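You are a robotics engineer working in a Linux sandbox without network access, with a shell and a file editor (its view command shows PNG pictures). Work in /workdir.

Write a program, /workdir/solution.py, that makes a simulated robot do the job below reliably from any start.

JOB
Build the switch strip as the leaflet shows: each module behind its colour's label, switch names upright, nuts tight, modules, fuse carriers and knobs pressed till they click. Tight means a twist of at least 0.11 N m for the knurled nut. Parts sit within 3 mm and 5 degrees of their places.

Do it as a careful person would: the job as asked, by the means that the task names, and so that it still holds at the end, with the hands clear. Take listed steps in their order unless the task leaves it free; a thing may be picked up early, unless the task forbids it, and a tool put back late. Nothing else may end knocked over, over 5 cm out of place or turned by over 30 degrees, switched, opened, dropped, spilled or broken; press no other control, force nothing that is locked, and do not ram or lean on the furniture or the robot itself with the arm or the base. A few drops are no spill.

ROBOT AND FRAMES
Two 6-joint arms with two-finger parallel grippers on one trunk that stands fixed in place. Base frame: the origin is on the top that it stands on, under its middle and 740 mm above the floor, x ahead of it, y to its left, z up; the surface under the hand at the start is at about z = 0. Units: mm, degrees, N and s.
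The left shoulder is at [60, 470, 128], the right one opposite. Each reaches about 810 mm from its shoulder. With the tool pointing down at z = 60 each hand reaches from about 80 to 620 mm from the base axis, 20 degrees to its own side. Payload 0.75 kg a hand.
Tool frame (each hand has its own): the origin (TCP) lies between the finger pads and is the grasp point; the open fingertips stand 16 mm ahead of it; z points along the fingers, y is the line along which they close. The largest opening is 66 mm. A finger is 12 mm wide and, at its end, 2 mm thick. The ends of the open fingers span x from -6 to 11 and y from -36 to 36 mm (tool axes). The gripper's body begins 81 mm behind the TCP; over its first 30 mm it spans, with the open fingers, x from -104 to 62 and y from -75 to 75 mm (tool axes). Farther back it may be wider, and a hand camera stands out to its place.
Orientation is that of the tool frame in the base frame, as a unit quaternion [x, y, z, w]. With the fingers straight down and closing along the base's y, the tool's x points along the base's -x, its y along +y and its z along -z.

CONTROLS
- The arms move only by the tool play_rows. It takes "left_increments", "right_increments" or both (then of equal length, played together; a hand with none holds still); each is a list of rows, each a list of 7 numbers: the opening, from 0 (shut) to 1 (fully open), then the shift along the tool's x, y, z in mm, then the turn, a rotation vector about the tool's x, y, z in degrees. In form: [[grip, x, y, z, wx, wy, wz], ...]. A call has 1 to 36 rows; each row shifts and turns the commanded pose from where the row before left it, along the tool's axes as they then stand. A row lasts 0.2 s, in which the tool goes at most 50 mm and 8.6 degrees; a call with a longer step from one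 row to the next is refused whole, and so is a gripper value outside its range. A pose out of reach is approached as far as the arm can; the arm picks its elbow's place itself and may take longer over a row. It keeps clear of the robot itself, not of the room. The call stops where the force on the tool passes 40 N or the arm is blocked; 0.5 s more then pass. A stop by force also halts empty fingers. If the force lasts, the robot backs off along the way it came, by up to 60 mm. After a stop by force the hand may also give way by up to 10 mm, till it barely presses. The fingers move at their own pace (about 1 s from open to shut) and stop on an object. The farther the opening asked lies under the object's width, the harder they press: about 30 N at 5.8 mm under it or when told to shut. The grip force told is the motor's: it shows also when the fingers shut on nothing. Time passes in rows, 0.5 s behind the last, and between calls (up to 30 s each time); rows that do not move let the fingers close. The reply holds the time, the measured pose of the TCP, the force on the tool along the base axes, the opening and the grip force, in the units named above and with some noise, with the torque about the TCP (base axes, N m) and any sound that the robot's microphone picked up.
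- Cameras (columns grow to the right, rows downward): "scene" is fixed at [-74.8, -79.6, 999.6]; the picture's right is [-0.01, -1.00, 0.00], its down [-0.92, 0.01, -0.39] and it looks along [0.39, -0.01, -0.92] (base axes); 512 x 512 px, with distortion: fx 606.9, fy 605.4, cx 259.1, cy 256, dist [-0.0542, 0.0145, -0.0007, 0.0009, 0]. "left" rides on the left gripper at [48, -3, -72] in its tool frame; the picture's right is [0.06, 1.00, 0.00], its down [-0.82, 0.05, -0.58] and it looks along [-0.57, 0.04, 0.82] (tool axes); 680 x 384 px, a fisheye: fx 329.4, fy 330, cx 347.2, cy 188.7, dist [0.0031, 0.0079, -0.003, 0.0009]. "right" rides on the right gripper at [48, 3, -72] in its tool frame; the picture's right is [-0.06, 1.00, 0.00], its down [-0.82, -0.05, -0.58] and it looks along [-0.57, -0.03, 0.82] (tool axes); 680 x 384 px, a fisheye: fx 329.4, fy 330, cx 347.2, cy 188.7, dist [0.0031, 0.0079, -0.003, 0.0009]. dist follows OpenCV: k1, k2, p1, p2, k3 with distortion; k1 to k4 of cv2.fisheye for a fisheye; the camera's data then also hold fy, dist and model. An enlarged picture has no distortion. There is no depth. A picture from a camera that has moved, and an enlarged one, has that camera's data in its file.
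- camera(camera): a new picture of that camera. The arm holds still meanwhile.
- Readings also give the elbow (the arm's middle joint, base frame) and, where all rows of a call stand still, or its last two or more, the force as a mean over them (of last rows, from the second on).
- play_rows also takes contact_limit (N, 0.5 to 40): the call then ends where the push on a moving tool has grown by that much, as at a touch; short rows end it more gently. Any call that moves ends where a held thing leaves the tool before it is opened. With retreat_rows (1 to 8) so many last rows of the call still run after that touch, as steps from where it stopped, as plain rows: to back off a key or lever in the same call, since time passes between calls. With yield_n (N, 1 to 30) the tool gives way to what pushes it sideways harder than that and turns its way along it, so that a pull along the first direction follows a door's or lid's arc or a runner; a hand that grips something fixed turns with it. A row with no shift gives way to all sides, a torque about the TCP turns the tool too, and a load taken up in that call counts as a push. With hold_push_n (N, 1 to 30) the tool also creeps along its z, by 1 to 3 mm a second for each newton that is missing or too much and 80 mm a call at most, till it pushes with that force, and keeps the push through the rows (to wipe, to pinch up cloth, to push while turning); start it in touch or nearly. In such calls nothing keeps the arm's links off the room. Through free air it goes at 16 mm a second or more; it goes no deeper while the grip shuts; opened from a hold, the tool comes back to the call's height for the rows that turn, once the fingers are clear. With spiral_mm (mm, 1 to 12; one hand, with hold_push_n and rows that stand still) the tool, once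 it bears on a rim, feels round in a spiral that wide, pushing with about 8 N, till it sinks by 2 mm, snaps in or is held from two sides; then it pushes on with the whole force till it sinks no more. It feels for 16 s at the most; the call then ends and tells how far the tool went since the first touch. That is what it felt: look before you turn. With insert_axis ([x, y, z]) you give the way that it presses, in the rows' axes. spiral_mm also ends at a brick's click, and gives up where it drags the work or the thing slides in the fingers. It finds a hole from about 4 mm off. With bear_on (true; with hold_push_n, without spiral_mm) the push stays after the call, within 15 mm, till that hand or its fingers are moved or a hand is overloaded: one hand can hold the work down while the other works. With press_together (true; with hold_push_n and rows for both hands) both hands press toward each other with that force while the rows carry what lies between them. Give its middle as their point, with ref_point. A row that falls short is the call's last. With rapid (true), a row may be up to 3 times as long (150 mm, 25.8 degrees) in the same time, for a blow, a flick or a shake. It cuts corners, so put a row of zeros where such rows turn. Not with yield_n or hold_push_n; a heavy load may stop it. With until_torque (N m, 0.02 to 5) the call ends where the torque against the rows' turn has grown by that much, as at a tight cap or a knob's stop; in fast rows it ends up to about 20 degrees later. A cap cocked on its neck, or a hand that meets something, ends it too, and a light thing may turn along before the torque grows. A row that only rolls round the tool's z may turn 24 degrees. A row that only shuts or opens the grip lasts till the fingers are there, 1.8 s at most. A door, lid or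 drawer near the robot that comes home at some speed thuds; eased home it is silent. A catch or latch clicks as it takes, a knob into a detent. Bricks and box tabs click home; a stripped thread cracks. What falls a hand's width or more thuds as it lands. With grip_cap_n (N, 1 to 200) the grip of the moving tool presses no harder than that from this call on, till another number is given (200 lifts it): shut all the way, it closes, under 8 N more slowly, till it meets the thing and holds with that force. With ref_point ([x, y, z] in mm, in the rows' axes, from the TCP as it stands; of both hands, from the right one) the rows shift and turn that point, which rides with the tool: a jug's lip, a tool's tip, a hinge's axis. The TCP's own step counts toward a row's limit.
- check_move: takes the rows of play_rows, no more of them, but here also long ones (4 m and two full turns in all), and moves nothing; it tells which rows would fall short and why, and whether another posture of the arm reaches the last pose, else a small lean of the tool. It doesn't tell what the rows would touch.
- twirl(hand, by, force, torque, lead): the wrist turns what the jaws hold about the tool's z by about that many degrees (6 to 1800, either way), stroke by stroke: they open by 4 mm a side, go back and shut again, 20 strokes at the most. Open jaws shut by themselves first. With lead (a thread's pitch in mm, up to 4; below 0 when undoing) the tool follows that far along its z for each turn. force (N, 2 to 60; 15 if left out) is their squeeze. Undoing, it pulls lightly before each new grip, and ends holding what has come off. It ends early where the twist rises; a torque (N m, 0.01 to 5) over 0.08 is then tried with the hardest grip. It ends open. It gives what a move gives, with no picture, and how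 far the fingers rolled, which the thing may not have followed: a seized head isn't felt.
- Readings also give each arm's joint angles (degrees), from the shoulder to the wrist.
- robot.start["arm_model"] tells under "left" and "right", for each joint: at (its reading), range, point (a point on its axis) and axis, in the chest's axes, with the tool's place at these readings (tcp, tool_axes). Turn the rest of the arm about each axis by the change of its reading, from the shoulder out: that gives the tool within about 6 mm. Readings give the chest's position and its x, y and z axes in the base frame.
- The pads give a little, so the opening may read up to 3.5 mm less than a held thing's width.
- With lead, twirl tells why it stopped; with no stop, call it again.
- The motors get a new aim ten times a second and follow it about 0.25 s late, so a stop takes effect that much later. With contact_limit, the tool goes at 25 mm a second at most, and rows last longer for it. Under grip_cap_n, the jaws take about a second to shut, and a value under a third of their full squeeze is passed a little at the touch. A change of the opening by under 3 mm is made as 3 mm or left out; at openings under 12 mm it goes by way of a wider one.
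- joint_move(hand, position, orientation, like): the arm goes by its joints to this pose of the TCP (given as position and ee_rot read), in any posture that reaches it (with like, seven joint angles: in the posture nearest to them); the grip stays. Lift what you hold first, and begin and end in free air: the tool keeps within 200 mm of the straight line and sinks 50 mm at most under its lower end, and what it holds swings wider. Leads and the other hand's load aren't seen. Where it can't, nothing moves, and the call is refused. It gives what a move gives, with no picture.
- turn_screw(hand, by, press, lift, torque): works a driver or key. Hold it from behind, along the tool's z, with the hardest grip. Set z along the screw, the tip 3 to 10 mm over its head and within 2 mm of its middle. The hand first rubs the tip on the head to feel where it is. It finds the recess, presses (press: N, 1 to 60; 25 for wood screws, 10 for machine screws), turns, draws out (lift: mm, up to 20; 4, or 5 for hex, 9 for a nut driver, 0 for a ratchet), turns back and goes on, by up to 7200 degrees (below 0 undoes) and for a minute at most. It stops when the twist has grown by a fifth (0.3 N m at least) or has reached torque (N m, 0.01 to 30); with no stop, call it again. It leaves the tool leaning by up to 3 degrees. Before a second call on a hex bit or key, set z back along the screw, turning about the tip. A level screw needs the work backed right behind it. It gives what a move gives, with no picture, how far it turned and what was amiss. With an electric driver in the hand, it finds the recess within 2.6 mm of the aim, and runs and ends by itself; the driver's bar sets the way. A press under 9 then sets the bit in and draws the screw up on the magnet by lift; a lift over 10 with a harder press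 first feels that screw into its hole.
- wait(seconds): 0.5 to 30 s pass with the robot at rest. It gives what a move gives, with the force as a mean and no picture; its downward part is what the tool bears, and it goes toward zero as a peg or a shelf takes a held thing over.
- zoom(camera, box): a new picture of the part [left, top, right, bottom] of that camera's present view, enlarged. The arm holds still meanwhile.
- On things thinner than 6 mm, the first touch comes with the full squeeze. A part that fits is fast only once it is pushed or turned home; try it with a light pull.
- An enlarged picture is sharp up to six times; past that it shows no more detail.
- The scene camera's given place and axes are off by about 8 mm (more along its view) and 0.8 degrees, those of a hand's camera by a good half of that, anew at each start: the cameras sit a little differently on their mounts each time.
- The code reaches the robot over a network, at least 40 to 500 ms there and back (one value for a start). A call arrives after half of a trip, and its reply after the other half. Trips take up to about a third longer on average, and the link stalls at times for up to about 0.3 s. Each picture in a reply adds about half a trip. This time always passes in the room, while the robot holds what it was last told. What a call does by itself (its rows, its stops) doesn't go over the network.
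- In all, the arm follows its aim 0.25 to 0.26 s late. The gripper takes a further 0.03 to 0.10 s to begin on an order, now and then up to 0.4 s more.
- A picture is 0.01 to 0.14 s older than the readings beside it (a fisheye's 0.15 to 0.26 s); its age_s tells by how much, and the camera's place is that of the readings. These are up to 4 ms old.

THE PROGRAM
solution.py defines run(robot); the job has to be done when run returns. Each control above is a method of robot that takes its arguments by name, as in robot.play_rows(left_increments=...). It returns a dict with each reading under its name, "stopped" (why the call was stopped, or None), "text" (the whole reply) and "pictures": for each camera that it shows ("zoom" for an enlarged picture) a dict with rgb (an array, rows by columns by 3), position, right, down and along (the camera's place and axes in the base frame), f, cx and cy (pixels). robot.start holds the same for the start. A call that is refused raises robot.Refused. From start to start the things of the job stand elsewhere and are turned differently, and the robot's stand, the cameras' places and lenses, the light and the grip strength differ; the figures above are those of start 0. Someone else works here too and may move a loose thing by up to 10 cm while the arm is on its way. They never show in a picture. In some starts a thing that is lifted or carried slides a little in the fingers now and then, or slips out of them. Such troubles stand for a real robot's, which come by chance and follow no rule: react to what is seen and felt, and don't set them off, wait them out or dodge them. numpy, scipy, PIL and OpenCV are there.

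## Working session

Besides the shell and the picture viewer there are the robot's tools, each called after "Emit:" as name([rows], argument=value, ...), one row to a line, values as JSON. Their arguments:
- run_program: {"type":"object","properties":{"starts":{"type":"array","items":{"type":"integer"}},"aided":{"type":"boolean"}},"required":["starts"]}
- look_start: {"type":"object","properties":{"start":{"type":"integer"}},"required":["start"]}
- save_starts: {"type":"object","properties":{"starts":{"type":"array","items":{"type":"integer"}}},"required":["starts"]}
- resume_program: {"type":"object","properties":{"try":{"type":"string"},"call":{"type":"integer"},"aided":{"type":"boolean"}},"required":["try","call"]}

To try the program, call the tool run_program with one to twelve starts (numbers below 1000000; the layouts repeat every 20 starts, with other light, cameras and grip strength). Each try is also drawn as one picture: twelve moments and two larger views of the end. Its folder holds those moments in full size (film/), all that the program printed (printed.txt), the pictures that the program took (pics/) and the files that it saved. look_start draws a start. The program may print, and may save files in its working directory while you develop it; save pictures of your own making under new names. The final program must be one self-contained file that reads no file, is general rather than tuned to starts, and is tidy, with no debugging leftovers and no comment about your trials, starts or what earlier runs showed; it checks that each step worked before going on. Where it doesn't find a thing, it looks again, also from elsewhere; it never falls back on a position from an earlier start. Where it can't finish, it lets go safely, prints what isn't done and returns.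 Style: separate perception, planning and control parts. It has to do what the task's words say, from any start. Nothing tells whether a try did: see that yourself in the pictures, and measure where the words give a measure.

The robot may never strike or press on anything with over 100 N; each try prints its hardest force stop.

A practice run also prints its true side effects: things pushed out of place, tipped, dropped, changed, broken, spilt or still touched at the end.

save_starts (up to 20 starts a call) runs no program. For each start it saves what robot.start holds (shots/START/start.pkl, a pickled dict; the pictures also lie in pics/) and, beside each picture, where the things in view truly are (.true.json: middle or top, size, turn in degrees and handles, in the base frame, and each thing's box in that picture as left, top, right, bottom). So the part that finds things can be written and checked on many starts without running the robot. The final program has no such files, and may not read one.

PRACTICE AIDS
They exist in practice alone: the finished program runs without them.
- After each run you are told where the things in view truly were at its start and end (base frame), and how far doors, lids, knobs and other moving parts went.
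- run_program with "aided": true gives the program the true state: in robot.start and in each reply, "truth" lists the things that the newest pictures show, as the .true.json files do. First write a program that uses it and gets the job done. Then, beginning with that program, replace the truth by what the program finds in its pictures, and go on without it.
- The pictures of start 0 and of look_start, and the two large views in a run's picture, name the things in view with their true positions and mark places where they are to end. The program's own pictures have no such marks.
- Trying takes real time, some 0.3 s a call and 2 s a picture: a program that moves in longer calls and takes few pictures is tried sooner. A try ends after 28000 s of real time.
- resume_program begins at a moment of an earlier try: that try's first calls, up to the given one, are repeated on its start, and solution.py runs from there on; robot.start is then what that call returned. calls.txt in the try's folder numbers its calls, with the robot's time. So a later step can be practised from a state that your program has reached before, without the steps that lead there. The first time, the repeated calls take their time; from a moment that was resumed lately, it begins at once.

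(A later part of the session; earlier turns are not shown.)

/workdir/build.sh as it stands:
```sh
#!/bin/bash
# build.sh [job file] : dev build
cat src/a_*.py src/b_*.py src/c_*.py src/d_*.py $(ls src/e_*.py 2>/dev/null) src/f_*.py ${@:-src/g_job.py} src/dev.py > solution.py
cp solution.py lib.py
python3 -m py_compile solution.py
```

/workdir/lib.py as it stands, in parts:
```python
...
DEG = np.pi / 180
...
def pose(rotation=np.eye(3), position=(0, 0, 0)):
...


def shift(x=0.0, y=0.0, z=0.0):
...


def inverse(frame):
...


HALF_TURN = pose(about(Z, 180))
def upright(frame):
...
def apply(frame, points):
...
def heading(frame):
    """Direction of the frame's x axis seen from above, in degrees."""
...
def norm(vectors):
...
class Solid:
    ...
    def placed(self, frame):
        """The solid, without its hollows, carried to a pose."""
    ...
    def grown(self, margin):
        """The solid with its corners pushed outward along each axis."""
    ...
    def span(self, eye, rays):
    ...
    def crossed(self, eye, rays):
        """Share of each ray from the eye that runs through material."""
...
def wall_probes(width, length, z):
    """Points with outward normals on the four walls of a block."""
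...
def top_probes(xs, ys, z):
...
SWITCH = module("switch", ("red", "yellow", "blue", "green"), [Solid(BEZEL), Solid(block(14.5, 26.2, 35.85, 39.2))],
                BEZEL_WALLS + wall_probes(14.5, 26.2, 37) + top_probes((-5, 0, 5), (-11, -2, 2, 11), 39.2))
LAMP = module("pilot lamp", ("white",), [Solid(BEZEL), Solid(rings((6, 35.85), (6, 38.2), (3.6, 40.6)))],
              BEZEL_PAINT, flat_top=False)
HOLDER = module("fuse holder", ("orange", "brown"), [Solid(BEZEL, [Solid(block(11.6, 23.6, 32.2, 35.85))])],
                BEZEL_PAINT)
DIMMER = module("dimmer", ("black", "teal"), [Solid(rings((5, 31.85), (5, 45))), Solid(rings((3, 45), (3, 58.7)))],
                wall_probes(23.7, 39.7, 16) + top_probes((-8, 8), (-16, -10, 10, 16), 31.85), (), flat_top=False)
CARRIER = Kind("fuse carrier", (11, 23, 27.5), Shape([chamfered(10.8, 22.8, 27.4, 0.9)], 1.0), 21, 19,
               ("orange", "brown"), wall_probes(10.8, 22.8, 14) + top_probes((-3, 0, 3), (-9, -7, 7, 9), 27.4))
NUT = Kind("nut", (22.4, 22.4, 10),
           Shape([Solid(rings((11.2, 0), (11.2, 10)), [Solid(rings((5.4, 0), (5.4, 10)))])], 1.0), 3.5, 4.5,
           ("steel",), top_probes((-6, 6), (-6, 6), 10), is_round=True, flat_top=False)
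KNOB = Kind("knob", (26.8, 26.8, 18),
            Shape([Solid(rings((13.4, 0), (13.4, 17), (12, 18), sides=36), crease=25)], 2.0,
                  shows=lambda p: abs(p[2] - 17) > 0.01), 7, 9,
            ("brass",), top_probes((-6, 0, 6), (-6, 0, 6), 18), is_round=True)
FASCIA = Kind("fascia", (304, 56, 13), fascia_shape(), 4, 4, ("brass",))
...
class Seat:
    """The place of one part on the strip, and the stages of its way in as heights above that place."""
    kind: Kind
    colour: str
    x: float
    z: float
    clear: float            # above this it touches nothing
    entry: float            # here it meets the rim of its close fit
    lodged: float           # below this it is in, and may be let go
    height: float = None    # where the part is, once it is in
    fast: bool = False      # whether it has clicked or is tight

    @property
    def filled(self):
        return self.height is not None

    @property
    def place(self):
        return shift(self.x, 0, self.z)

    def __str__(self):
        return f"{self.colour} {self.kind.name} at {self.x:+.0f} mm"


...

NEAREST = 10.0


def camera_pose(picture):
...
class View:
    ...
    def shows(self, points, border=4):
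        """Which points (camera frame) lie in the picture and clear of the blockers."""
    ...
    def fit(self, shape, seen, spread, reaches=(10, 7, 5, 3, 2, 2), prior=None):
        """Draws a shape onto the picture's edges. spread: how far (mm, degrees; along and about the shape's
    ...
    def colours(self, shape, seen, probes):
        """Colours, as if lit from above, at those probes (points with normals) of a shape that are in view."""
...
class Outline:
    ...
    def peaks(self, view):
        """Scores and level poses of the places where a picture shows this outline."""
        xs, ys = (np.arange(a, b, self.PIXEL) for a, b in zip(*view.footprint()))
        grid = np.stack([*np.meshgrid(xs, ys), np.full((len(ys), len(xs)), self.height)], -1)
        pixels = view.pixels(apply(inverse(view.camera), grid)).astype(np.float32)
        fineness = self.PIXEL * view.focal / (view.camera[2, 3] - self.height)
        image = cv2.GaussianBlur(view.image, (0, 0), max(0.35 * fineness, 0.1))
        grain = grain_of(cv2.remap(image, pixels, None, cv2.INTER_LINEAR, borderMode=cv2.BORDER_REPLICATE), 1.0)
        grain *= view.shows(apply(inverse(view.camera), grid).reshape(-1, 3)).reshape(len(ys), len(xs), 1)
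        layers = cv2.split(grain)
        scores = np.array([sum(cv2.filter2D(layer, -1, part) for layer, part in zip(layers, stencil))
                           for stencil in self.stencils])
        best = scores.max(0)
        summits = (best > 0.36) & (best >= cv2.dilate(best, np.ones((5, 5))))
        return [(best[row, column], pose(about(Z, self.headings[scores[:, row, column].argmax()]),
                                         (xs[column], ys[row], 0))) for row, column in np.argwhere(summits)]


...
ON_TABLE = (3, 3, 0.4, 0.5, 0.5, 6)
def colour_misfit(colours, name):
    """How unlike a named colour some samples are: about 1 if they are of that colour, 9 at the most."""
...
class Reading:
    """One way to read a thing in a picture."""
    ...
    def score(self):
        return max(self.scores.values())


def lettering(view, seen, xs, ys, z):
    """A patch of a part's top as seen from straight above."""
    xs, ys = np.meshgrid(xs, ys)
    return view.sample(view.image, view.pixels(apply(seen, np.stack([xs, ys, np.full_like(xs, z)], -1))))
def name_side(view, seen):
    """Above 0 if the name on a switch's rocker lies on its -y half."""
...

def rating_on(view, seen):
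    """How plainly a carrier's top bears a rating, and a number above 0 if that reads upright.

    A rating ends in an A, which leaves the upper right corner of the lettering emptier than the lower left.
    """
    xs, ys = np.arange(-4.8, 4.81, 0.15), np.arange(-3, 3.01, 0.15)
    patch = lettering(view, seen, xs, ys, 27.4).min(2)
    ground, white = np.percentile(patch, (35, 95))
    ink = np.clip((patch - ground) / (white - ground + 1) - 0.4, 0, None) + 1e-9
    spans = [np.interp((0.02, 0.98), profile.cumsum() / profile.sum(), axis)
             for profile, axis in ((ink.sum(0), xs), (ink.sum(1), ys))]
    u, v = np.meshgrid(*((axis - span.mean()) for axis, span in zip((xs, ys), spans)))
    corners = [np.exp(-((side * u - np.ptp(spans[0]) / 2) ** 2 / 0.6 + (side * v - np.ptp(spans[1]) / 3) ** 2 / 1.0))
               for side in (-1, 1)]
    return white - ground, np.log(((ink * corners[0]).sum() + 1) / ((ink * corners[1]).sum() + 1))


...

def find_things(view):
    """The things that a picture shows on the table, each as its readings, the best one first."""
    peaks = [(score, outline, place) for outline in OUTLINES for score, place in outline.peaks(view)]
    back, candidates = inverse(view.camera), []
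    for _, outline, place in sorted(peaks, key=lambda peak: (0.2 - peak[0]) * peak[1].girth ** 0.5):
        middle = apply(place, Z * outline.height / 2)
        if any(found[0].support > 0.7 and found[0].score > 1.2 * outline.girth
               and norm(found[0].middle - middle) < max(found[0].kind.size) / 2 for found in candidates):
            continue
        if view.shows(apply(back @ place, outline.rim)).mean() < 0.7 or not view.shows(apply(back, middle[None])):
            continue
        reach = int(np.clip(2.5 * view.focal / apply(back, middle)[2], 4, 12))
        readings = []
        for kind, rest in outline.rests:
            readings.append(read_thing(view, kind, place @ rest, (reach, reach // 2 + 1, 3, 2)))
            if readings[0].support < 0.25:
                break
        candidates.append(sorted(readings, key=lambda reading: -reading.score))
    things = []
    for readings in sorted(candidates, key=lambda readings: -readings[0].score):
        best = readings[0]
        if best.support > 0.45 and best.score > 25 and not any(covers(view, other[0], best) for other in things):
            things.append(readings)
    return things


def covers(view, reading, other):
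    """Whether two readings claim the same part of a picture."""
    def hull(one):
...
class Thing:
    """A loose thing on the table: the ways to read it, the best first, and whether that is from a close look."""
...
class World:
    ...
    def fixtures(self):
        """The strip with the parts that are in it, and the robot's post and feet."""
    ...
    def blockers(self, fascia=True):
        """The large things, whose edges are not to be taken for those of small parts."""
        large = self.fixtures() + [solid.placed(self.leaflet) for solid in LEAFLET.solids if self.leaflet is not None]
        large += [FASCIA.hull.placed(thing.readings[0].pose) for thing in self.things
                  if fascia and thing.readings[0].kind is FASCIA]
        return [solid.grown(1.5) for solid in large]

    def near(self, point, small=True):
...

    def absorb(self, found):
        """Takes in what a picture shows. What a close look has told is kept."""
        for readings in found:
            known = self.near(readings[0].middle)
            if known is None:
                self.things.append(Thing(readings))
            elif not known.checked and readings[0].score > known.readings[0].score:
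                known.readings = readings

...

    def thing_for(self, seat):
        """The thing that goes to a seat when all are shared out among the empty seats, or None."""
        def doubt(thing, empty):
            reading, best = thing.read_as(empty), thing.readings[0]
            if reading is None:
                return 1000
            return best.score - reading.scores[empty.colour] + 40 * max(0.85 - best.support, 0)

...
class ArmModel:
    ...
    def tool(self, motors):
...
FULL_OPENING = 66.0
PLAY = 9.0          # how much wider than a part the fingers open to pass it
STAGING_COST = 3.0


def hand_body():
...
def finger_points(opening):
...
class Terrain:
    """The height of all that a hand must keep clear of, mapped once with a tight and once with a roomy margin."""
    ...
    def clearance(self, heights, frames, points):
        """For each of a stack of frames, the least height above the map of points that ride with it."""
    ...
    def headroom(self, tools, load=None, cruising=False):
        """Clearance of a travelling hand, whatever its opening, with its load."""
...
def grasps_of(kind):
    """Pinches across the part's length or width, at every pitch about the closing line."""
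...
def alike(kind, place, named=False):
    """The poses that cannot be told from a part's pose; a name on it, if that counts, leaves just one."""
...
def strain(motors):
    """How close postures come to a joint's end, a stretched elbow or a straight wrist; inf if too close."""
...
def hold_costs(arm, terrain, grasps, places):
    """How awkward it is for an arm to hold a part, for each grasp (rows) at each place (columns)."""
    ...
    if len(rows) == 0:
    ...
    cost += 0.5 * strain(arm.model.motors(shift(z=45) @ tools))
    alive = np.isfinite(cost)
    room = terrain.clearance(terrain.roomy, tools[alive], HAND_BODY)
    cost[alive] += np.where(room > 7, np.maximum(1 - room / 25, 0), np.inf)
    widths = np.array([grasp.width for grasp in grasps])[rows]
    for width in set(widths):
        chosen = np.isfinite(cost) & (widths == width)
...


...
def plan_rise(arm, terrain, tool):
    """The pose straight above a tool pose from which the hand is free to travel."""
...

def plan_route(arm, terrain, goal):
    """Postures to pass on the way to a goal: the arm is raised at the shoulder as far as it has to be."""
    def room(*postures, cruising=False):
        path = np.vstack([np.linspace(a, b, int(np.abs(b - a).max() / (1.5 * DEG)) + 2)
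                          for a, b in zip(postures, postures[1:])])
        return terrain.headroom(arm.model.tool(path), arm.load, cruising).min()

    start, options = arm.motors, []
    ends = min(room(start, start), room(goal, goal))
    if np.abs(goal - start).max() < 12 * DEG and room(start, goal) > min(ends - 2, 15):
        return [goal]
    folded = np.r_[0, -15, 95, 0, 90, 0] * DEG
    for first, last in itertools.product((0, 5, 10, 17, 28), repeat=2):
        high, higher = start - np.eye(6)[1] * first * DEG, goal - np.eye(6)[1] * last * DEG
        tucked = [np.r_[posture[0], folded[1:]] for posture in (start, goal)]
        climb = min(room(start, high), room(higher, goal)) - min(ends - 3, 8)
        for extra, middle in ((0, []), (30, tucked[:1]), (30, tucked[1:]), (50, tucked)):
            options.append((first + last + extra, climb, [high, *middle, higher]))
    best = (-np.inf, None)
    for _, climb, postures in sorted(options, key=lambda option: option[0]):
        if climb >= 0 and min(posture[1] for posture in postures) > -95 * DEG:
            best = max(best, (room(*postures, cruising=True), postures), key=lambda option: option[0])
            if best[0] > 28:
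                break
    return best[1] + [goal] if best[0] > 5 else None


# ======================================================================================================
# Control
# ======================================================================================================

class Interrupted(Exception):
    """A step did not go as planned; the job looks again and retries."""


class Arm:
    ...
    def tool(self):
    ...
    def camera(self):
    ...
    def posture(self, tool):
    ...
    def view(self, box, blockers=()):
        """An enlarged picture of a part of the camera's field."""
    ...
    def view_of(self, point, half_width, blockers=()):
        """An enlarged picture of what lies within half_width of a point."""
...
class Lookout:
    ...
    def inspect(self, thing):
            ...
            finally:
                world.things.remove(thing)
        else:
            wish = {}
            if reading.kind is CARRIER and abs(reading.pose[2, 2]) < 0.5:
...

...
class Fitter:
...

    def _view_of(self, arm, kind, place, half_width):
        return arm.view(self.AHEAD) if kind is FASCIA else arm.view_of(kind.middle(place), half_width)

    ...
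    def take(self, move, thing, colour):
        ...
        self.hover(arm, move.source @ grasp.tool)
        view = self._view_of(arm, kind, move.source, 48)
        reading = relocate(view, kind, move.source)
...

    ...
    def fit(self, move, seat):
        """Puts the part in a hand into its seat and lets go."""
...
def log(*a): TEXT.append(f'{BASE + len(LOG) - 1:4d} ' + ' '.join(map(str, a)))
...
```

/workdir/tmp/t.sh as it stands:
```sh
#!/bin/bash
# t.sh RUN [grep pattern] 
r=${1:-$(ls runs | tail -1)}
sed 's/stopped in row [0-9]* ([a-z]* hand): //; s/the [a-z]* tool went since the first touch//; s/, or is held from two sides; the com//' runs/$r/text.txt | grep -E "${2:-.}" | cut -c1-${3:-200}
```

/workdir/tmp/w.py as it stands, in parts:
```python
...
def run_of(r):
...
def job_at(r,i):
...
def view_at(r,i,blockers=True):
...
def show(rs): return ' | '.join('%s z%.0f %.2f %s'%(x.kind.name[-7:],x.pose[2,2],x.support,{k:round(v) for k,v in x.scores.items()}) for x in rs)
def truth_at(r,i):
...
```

View /workdir/tmp/a.png

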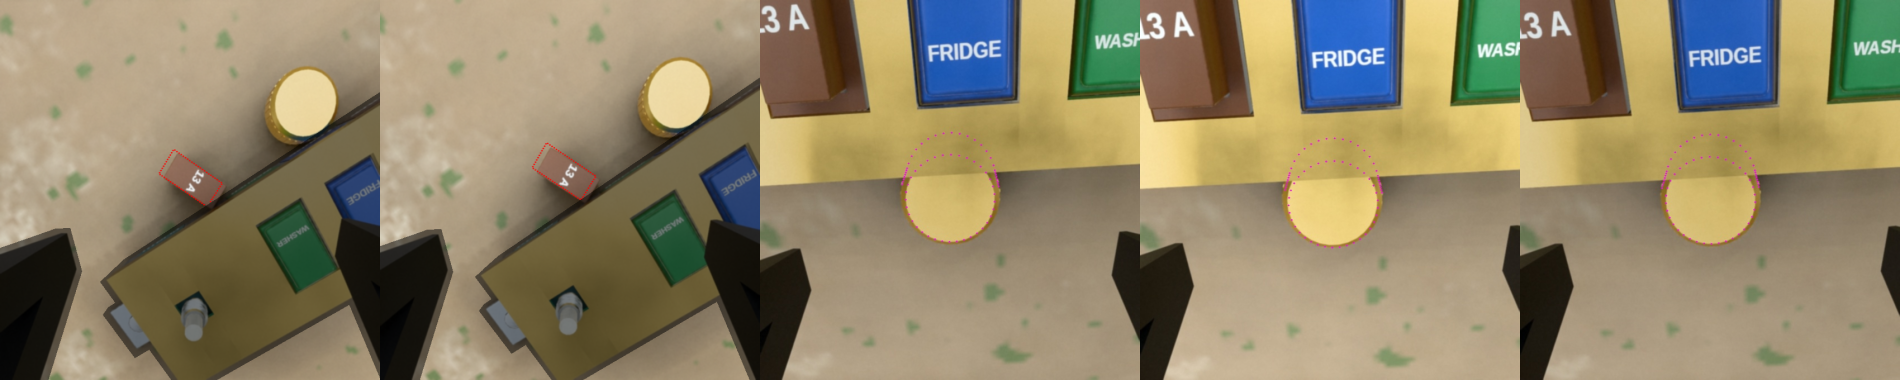

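```bash
cd /workdir && tmp/t.sh 030_start6 "==|!!|shut|down" 140 | grep -B2 -A3 '!!!!' | head -12; cat > tmp/q4.py <<'E'
from tmp.w import *
import time
def probe(arm,T,goal):
    room=lambda *ps,c=False:T.headroom(arm.model.tool(np.vstack([np.linspace(a,b,30) for a,b in zip(ps,ps[1:])])),arm.load,c).min()
    s=arm.motors; e=np.eye(6)[1]*DEG
    print('   start',s/DEG,'goal',goal/DEG,'ends',room(s,s),room(goal,goal))
    print('   climb s',[round(float(room(s,s-k*e))) for k in(5,10,17,28)],'g',[round(float(room(goal,goal-k*e))) for k in(5,10,17,28)],'direct',[round(float(room(s-k*e,goal-k*e,c=True))) for k in(0,5,10,17,28)])
for r,i,kind,mid in(('030_start5',1198,KNOB,(257,-201,9)),('030_start6',235,LAMP,(116,-85,12))):
    job=job_at(r,i); w=job.world; th=min(w.things,key=lambda t:norm(t.middle-mid)); T0=Terrain(w,th); T=Terrain(w); arm=job.traffic.arms[0]; n=bad=0
    G=grasps_of(kind); S=alike(kind,th.readings[0].pose,True)[:6:5]; c=hold_costs(arm,T0,G,S)
    for a,b in np.argwhere(c<1.5)[::2]:
        goal=arm.posture(plan_rise(arm,T,S[b]@G[a].tool)); n+=1
        if plan_route(arm,T,goal) is None:
            bad+=1
            if bad<3: probe(arm,T,goal)
    print(r,n,bad)
E
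python3 -m tmp.q4
```

```text
 207 shut r [-0.4  0.6 -0.1 -0.3  0.1 -0. ] F [4.1 3.6 6.5] op 38.8  
 234 == white pilot lamp at +0 mm stage 4.0 l [108.  -90.4  12.2] [  99.5 -129.     0. ] pitch 45 F [5.2 0.  2.7] op 65.8  
 235 !!!! white pilot lamp at +0 mm no free way
 242 == orange fuse holder at -28 mm stage 8.3 l [ 68.7 104.4  12.7] [ 47.8 136.6  11.9] pitch 38 F [-1.8  7.6 -0.7] op 65.8  
 251 shut l [ 0.2 -1.5  0.2 -0.  -0.1 -0.1] F [0.6 3.4 0.7] op 39.3  
 261 down l [-0.9  1.1 -0.1  0.1  0.1  0.4] F [-0.  -3.4  3.5] op 39.3  
--
 342 shut r [-0.4  0.7 -0.3  0.1 -0.1 -0.3] F [-0.5  1.2  3. ] op 38.9  
 367 == white pilot lamp at +0 mm stage 4.0 l [107.6 -90.6  12.2] [  99.1 -129.1    0. ] pitch 45 F [ 6.3 -0.7  2.7] op 66.0  
 368 !!!! white pilot lamp at +0 mm no free way
 374 == white pilot lamp at +0 mm stage 4.4 l [107.7 -90.7  12.4] [  99.2 -129.2    0. ] pitch 52 F [5.9 2.  3.4] op 66.0  
 382 shut l [ 0.   1.3 -0.5 -0.2 -0.3  0.2] F [ 1.8 -7.9 -1.1] op 38.8  
030_start5 10 0
030_start6 1 0
```

```bash
cd /workdir && python3 - <<'E'
from tmp.ed import *
span(E_,'def plan_route(arm, terrain, goal):',None,'''def plan_route(arm, terrain, goal):
    """Postures to pass on the way to a goal, or None. The arm is raised at the shoulder as far as it has to be,
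    and tucked in or swerved aside if that is not enough."""
    def room(*postures, cruising=False):
        path = np.vstack([np.linspace(a, b, int(np.abs(b - a).max() / (1.5 * DEG)) + 2)
                          for a, b in zip(postures, postures[1:])])
        return terrain.headroom(arm.model.tool(path), arm.load, cruising).min()

    def raised(end):
        """Postures above one end of the way, as far up as the hand gets freely, with their effort."""
        least = min(room(end, end) - 3, 8)
        postures = [(lift, end - np.eye(6)[1] * lift * DEG) for lift in (0, 5, 7.5, 10, 17, 28)]
        return [(lift, high) for lift, high in postures if high[1] > -95 * DEG and room(end, high) >= least]

    start = arm.motors
    if np.abs(goal - start).max() < 12 * DEG and room(start, goal) > min(min(room(start, start), room(goal, goal)) - 2, 15):
        return [goal]
    tucked = [np.r_[posture[0], np.array([-15, 95, 0, 90, 0]) * DEG] for posture in (start, goal)]
    highs = list(itertools.product(raised(start), raised(goal)))
    options = [(first + last + extra, [high, *middle, higher]) for (first, high), (last, higher) in highs
               for extra, middle in ((0, []), (30, tucked[:1]), (30, tucked[1:]), (50, tucked))]
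    chance = np.random.default_rng(0)
    for (first, high), (last, higher) in highs * (150 // len(highs)):
        via = high + (higher - high) * chance.choice((0, 0.5, 1)) + chance.normal(size=6) * SWERVE
        if min(first, last) > 0 and np.isfinite(strain(via)):
            options.append((200, [high, via, higher]))
    best = (-np.inf, None)
    for effort, postures in sorted(options, key=lambda option: option[0]):
        if best[0] > (28 if effort < 200 else 12):
            break
        best = max(best, (room(*postures, cruising=True), postures), key=lambda option: option[0])
    return best[1] + [goal] if best[0] > 5 else None


''')
sub(E_,'STAGING_COST = 3.0\n','STAGING_COST = 3.0\nSWERVE = np.array([15, 8, 12, 20, 12, 40]) * DEG\n')
E
./build.sh; cat > tmp/q4.py <<'E'
from tmp.w import *
import time
for r,i,kind,mid in(('030_start5',1198,KNOB,(257,-201,9)),('030_start6',235,LAMP,(116,-85,12)),('030_start6',242,HOLDER,(70,104,12)),('029_start3',194,SWITCH,(281,60,12))):
    job=job_at(r,i); w=job.world; th=min(w.things,key=lambda t:norm(t.middle-mid)); T0=Terrain(w,th); T=Terrain(w)
    for arm in job.traffic.arms:
        n=bad=0; t=time.time()
        G=grasps_of(kind); S=alike(kind,th.readings[0].pose,True)[:6:5]; c=hold_costs(arm,T0,G,S)
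        for a,b in np.argwhere(c<3):
            goal=arm.posture(plan_rise(arm,T,S[b]@G[a].tool)); n+=1
            if plan_route(arm,T,goal) is None: bad+=1; print('   bad',round(c[a,b],1),goal/DEG,T.headroom(arm.model.tool(goal)[None]))
        print(r,arm.side,n,bad,'%.1f s'%((time.time()-t)/max(n,1)))
E
python3 -m tmp.q4
```

```text
030_start5 right 24 0 0.0 s
030_start5 left 0 0 0.0 s
   bad 1.8 [ 91.9   0.7 128.9 -34.   26.   60.3] [20.5]
030_start6 right 3 1 0.0 s
   bad 1.1 [-71.7  20.1  92.9 -57.7  45.   81.6] [-712.8]
030_start6 left 1 1 0.3 s
030_start6 right 0 0 0.0 s
030_start6 left 4 0 0.1 s
029_start3 right 0 0 0.0 s
029_start3 left 17 0 0.0 s
```

```bash
cd /workdir && python3 - <<'E'
from tmp.ed import *
sub(E_,'''    widths = np.array([grasp.width for grasp in grasps])[rows]
''','''    alive = np.isfinite(cost)
    room = terrain.clearance(terrain.roomy, shift(z=70) @ tools[alive], finger_points(FULL_OPENING)[::5])
    cost[alive] += np.where(room > 10, 0, np.inf)
    widths = np.array([grasp.width for grasp in grasps])[rows]
''')
span(P,'def rating_on(view, seen):','def find_things(view):','''def is_rated(view, seen, z):
    """Between -1 and 1: whether the end of a carrier at height z bears its rating in white."""
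    patch = lettering(view, seen, np.arange(-3.6, 3.7, 0.15), np.arange(-3, 3.01, 0.15), z)
    ground, white = np.percentile(patch.min(2), (25, 95))
    return np.clip(((white - ground) / (np.percentile(patch.max(2), 25) + 1) - 0.25) / 0.15, -1, 1)


def rating_side(view, seen):
    """Above 0 if a carrier's rating reads upright.

    A rating ends in an A, which leaves the upper right corner of the lettering emptier than the lower left.
    """
    xs, ys = np.arange(-4.8, 4.81, 0.15), np.arange(-3, 3.01, 0.15)
    patch = lettering(view, seen, xs, ys, 27.4).min(2)
    ground, white = np.percentile(patch, (35, 95))
    ink = np.clip((patch - ground) / (white - ground + 1) - 0.4, 0, None) + 1e-9
    spans = [np.interp((0.02, 0.98), profile.cumsum() / profile.sum(), axis)
             for profile, axis in ((ink.sum(0), xs), (ink.sum(1), ys))]
    u, v = np.meshgrid(*((axis - span.mean()) for axis, span in zip((xs, ys), spans)))
    corners = [np.exp(-((side * u - np.ptp(spans[0]) / 2) ** 2 / 0.6 + (side * v - np.ptp(spans[1]) / 3) ** 2 / 1.0))
               for side in (-1, 1)]
    return np.log(((ink * corners[0]).sum() + 1) / ((ink * corners[1]).sum() + 1))


def read_thing(view, kind, guess, reaches):
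    """Fits a kind to the picture, starting from a pose at rest, and weighs its edges, colours and lettering."""
    spread = np.r_[np.abs(guess[:3, :3].T) @ ON_TABLE[:3], np.abs(guess[:3, :3].T) @ ON_TABLE[3:]]
    match = view.fit(kind.shape, inverse(view.camera) @ guess, spread, reaches)
    paint, casing = (view.colours(kind.shape, match.seen, probes) for probes in (kind.paint, kind.casing))
    place, merit, side = view.camera @ match.seen, match.merit * kind.shape.spacing, 1
    if kind is CARRIER:
        for end, way in ((27.4, 1), (0, -1)):
            sight = inverse(match.seen)[:3, 3] - end * Z
            if way * sight[2] > 0.25 * norm(sight):
                rated = is_rated(view, match.seen, end)
                merit += 10 * max(rated, 0) + 30 * (way * rated - 1)
        side = rating_side(view, match.seen)
    elif kind is SWITCH and upright(place):
        side = name_side(view, match.seen)
    elif place[2, 2] < -0.9:
        # Parts seldom stand on their heads, and a knob looks much the same either way up.
        merit -= 25
    scores = {}
    for colour in kind.colours:
        own = colour_misfit(paint, colour)
        body = colour_misfit(casing, "white") if len(kind.casing) else own
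        scores[colour] = merit + 8 * (3 - own) + 8 * (3 - body)
    return Reading(kind, place if side > 0 else place @ HALF_TURN, match.support, scores)


''')
sub(K,'''wall_probes(10.8, 22.8, 14) + top_probes((-3, 0, 3), (-9, -7, 7, 9), 27.4))''','''wall_probes(10.8, 22.8, 14) + top_probes((-3, 0, 3), (-9, -7, 7, 9), 27.4)
               + [(x, y, 0, 0, 0, -1) for x in (-2, 2) for y in (-7, -3, 3, 7)])''')
sub(P,'''        if best.support > 0.45 and best.score > 25 and not any(''','''        if best.credible and not any(''')
sub(P,'''        return max(self.scores.values())
''','''        return max(self.scores.values())

    @property
    def credible(self):
        return self.support > 0.45 and self.score > 25
''')
sub(P,'''        image = cv2.GaussianBlur(view.image, (0, 0), max(0.35 * fineness, 0.1))
''','''        image = cv2.GaussianBlur(view.image, (0, 0), max(0.35 * fineness, 0.1))
        # A dark part in the shade differs from the table by little but its hue.
        image += BOOST * (image - image.mean(2, keepdims=True))
''')
sub(P,'NEAREST = 10.0\n','NEAREST = 10.0\nBOOST = 2.0\n')
span(P,'    def absorb(self, found):','    def thing_for(self, seat):','''    def screens(self, eye, thing):
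        """What hides some of a thing from a point."""
        solids = self.fixtures() + [other.readings[0].solid for other in self.things if other is not thing]
        rays = apply(thing.readings[0].pose, thing.readings[0].kind.skin) - eye
        return [solid.grown(1.0) for solid in solids if solid.crossed(eye, rays).any()]

    def absorb(self, found, anew=None):
        """Takes in what a picture shows. What a close look has told is kept."""
        for readings in found:
            known = self.near(readings[0].middle)
            if known is None:
                self.things.append(Thing(readings))
            elif known is anew or not known.checked and readings[0].score > known.readings[0].score:
                known.readings = readings

    def review(self, view, anew=None):
        """Forgets the small things that a picture ought to show but does not, and takes in the others."""
        found = find_things(view)
        for thing in list(self.things):
            kind, place = thing.readings[0].kind, thing.readings[0].pose
            if kind is FASCIA or any(norm(readings[0].middle - thing.middle) < 8 for readings in found):
                continue
            if thing is anew or view.shows(apply(inverse(view.camera) @ place, kind.skin)).mean() > 0.9:
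                again = sorted((read_thing(view, one.kind, one.pose, (12, 8, 5, 3, 2)) for one in thing.readings),
                               key=lambda one: -one.score)
                if again[0].credible and not any(covers(view, readings[0], again[0]) for readings in found):
                    found.append(again)
                else:
                    self.things.remove(thing)
        self.absorb(found, anew)

''')
sub(P,'''    @property
    def score(self):''','''    @property
    def solid(self):
        return self.kind.hull.placed(self.pose)

    @property
    def score(self):''')
sub(P,"large += [FASCIA.hull.placed(thing.readings[0].pose) for thing in self.things\n                  if fascia and thing.readings[0].kind is FASCIA]","large += [thing.readings[0].solid for thing in self.things if fascia and thing.readings[0].kind is FASCIA]")
sub(C,'''            world.things.remove(thing)
            world.review(view)
''','''            world.review(view, thing)
''')
sub(C,'''    def _view_of(self, arm, kind, place, half_width):
        return arm.view(self.AHEAD) if kind is FASCIA else arm.view_of(kind.middle(place), half_width)''','''    def _view_of(self, arm, kind, place, half_width, blockers=()):
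        if kind is FASCIA:
            return arm.view(self.AHEAD, blockers)
        return arm.view_of(kind.middle(place), half_width, blockers)''')
sub(C,"view = self._view_of(arm, kind, move.source, 48)","view = self._view_of(arm, kind, move.source, 48, self.world.screens(arm.camera[:3, 3], thing))")
E
./build.sh; cat > tmp/i2.py <<'E'
# i2.py RUN... : find_things on all inspect views against the truth
from tmp.w import *
import time
KN={'switch':SWITCH,'lamp':LAMP,'holder':HOLDER,'dimmer module':DIMMER,'carrier':CARRIER,'nut':NUT,'knob':KNOB}
def kc(t):
    k=[v for n,v in KN.items() if n in t['name']][0]; c=t['name'].split()[0]
    return k,c if c in k.colours else k.colours[0]
def judge(rs,t):
    k,c=kc(t); x=rs[0]; bad=[]
    if x.kind is not k: bad.append('KIND')
    elif max(x.scores,key=x.scores.get)!=c: bad.append('COLOUR')
    if abs(np.degrees(np.arccos(np.clip(x.pose[2,2],-1,1)))-t['tilt'])>20: bad.append('TILT')
    elif k in(SWITCH,CARRIER) and t['tilt']<20 and abs((heading(x.pose)-t['yaw']+180)%360-180)>20: bad.append('YAW')
    return bad
if __name__=='__main__':
  n=0; t0=time.time()
  if 'B' in os.environ: lib.BOOST=float(os.environ['B'])
  for r in sys.argv[1:]:
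    L,N=run_of(r)
    for note in N:
        if note[1]!='inspect': continue
        i,mid=note[0],note[6]; T=[t for t in truth_at(r,i) if 'fascia' not in t['name'] and 'leaflet' not in t['name'] and t['foot_top_z'][0]<3]
        v,job,arm=view_at(r,i); F=find_things(v)
        for rs in F:
            if min([norm(rs[0].middle[:2]-t['centre'][:2]) for t in T]+[99])>22: print(r,i,'GHOST',rs[0].middle,show(rs[:1]))
        t=min(T,key=lambda t:norm(mid[:2]-t['centre'][:2]),default=None)
        if t is None or norm(mid[:2]-t['centre'][:2])>22: continue
        n+=1; rs=[rs for rs in F if norm(rs[0].middle-mid)<12]
        if not rs: print(r,i,'MISSED',t['name'],t['tilt']); continue
        rs=rs[0]; bad=judge(rs,t); al=sorted([s for x in rs for s in x.scores.values()])
        if bad or al[-1]<45 or len(al)>1 and al[-1]-al[-2]<8 and rs[0].kind is not KNOB: print(r,i,bad,t['name'],t['tilt'],show(rs[:2]))
  print(n,'views %.0f s'%(time.time()-t0))
E
(python3 -m tmp.i2 029_start1 029_start2 029_start3 030_start4 030_start9 > tmp/o1.txt 2>&1 &  python3 -m tmp.i2 030_start5 030_start6 030_start7 030_start8 > tmp/o2.txt 2>&1; wait); cat tmp/o1.txt tmp/o2.txt | cut -c1-200
```

```text
030_start4 492 GHOST [ 381.9 -138.9   11.3] nut z0 0.67 {'steel': 39}
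030_start4 492 GHOST [ 382.4 -110.7   11.3] nut z0 0.62 {'steel': 37}
030_start4 492 GHOST [383.3 -56.3  11.3] nut z0 0.60 {'steel': 36}
030_start4 607 [] dimmer knob 0 knob z1 1.00 {'brass': 29}
121 views 95 s
030_start5 411 [] dimmer knob 0 knob z1 1.00 {'brass': 39}
030_start5 1203 MISSED dimmer knob 0
030_start6 146 [] dimmer knob 0 knob z1 0.98 {'brass': 37}
030_start6 397 [] white pilot lamp 0 ot lamp z1 0.47 {'white': 42} |  holder z-1 0.48 {'orange': 5, 'brown': 5}
030_start7 172 MISSED dimmer knob 0
030_start7 571 [] dimmer knob 0 knob z1 0.99 {'brass': 38}
030_start7 825 MISSED dimmer knob 0
030_start8 380 ['COLOUR'] orange fuse holder 0  holder z1 0.60 {'orange': 81, 'brown': 83} | ot lamp z1 0.58 {'white': 12}
030_start8 843 MISSED dimmer knob 0
030_start8 857 [] dimmer knob 0 knob z1 1.00 {'brass': 30}
119 views 94 s
```

```bash
cd /workdir && ls && wc -l src/*.py && cat build.sh
```

```text
__pycache__
base.py
build.sh
dims.py
e0.py
e1.py
e2.py
e3.py
e4.py
e5.py
e6.py
e7.py
e8.py
e9.py
e_common.py
lib.py
mont.py
pics
runs
shots
solution.py
src
start0
tmp
vis.py
   194 src/a_geometry.py
   159 src/b_kit.py
   558 src/c_perception.py
   152 src/d_arm.py
    66 src/dev.py
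   305 src/e_plan.py
   580 src/f_control.py
   150 src/g_job.py
  2164 total
#!/bin/bash
# build.sh [job file] : dev build
cat src/a_*.py src/b_*.py src/c_*.py src/d_*.py $(ls src/e_*.py 2>/dev/null) src/f_*.py ${@:-src/g_job.py} src/dev.py > solution.py
cp solution.py lib.py
python3 -m py_compile solution.py
```

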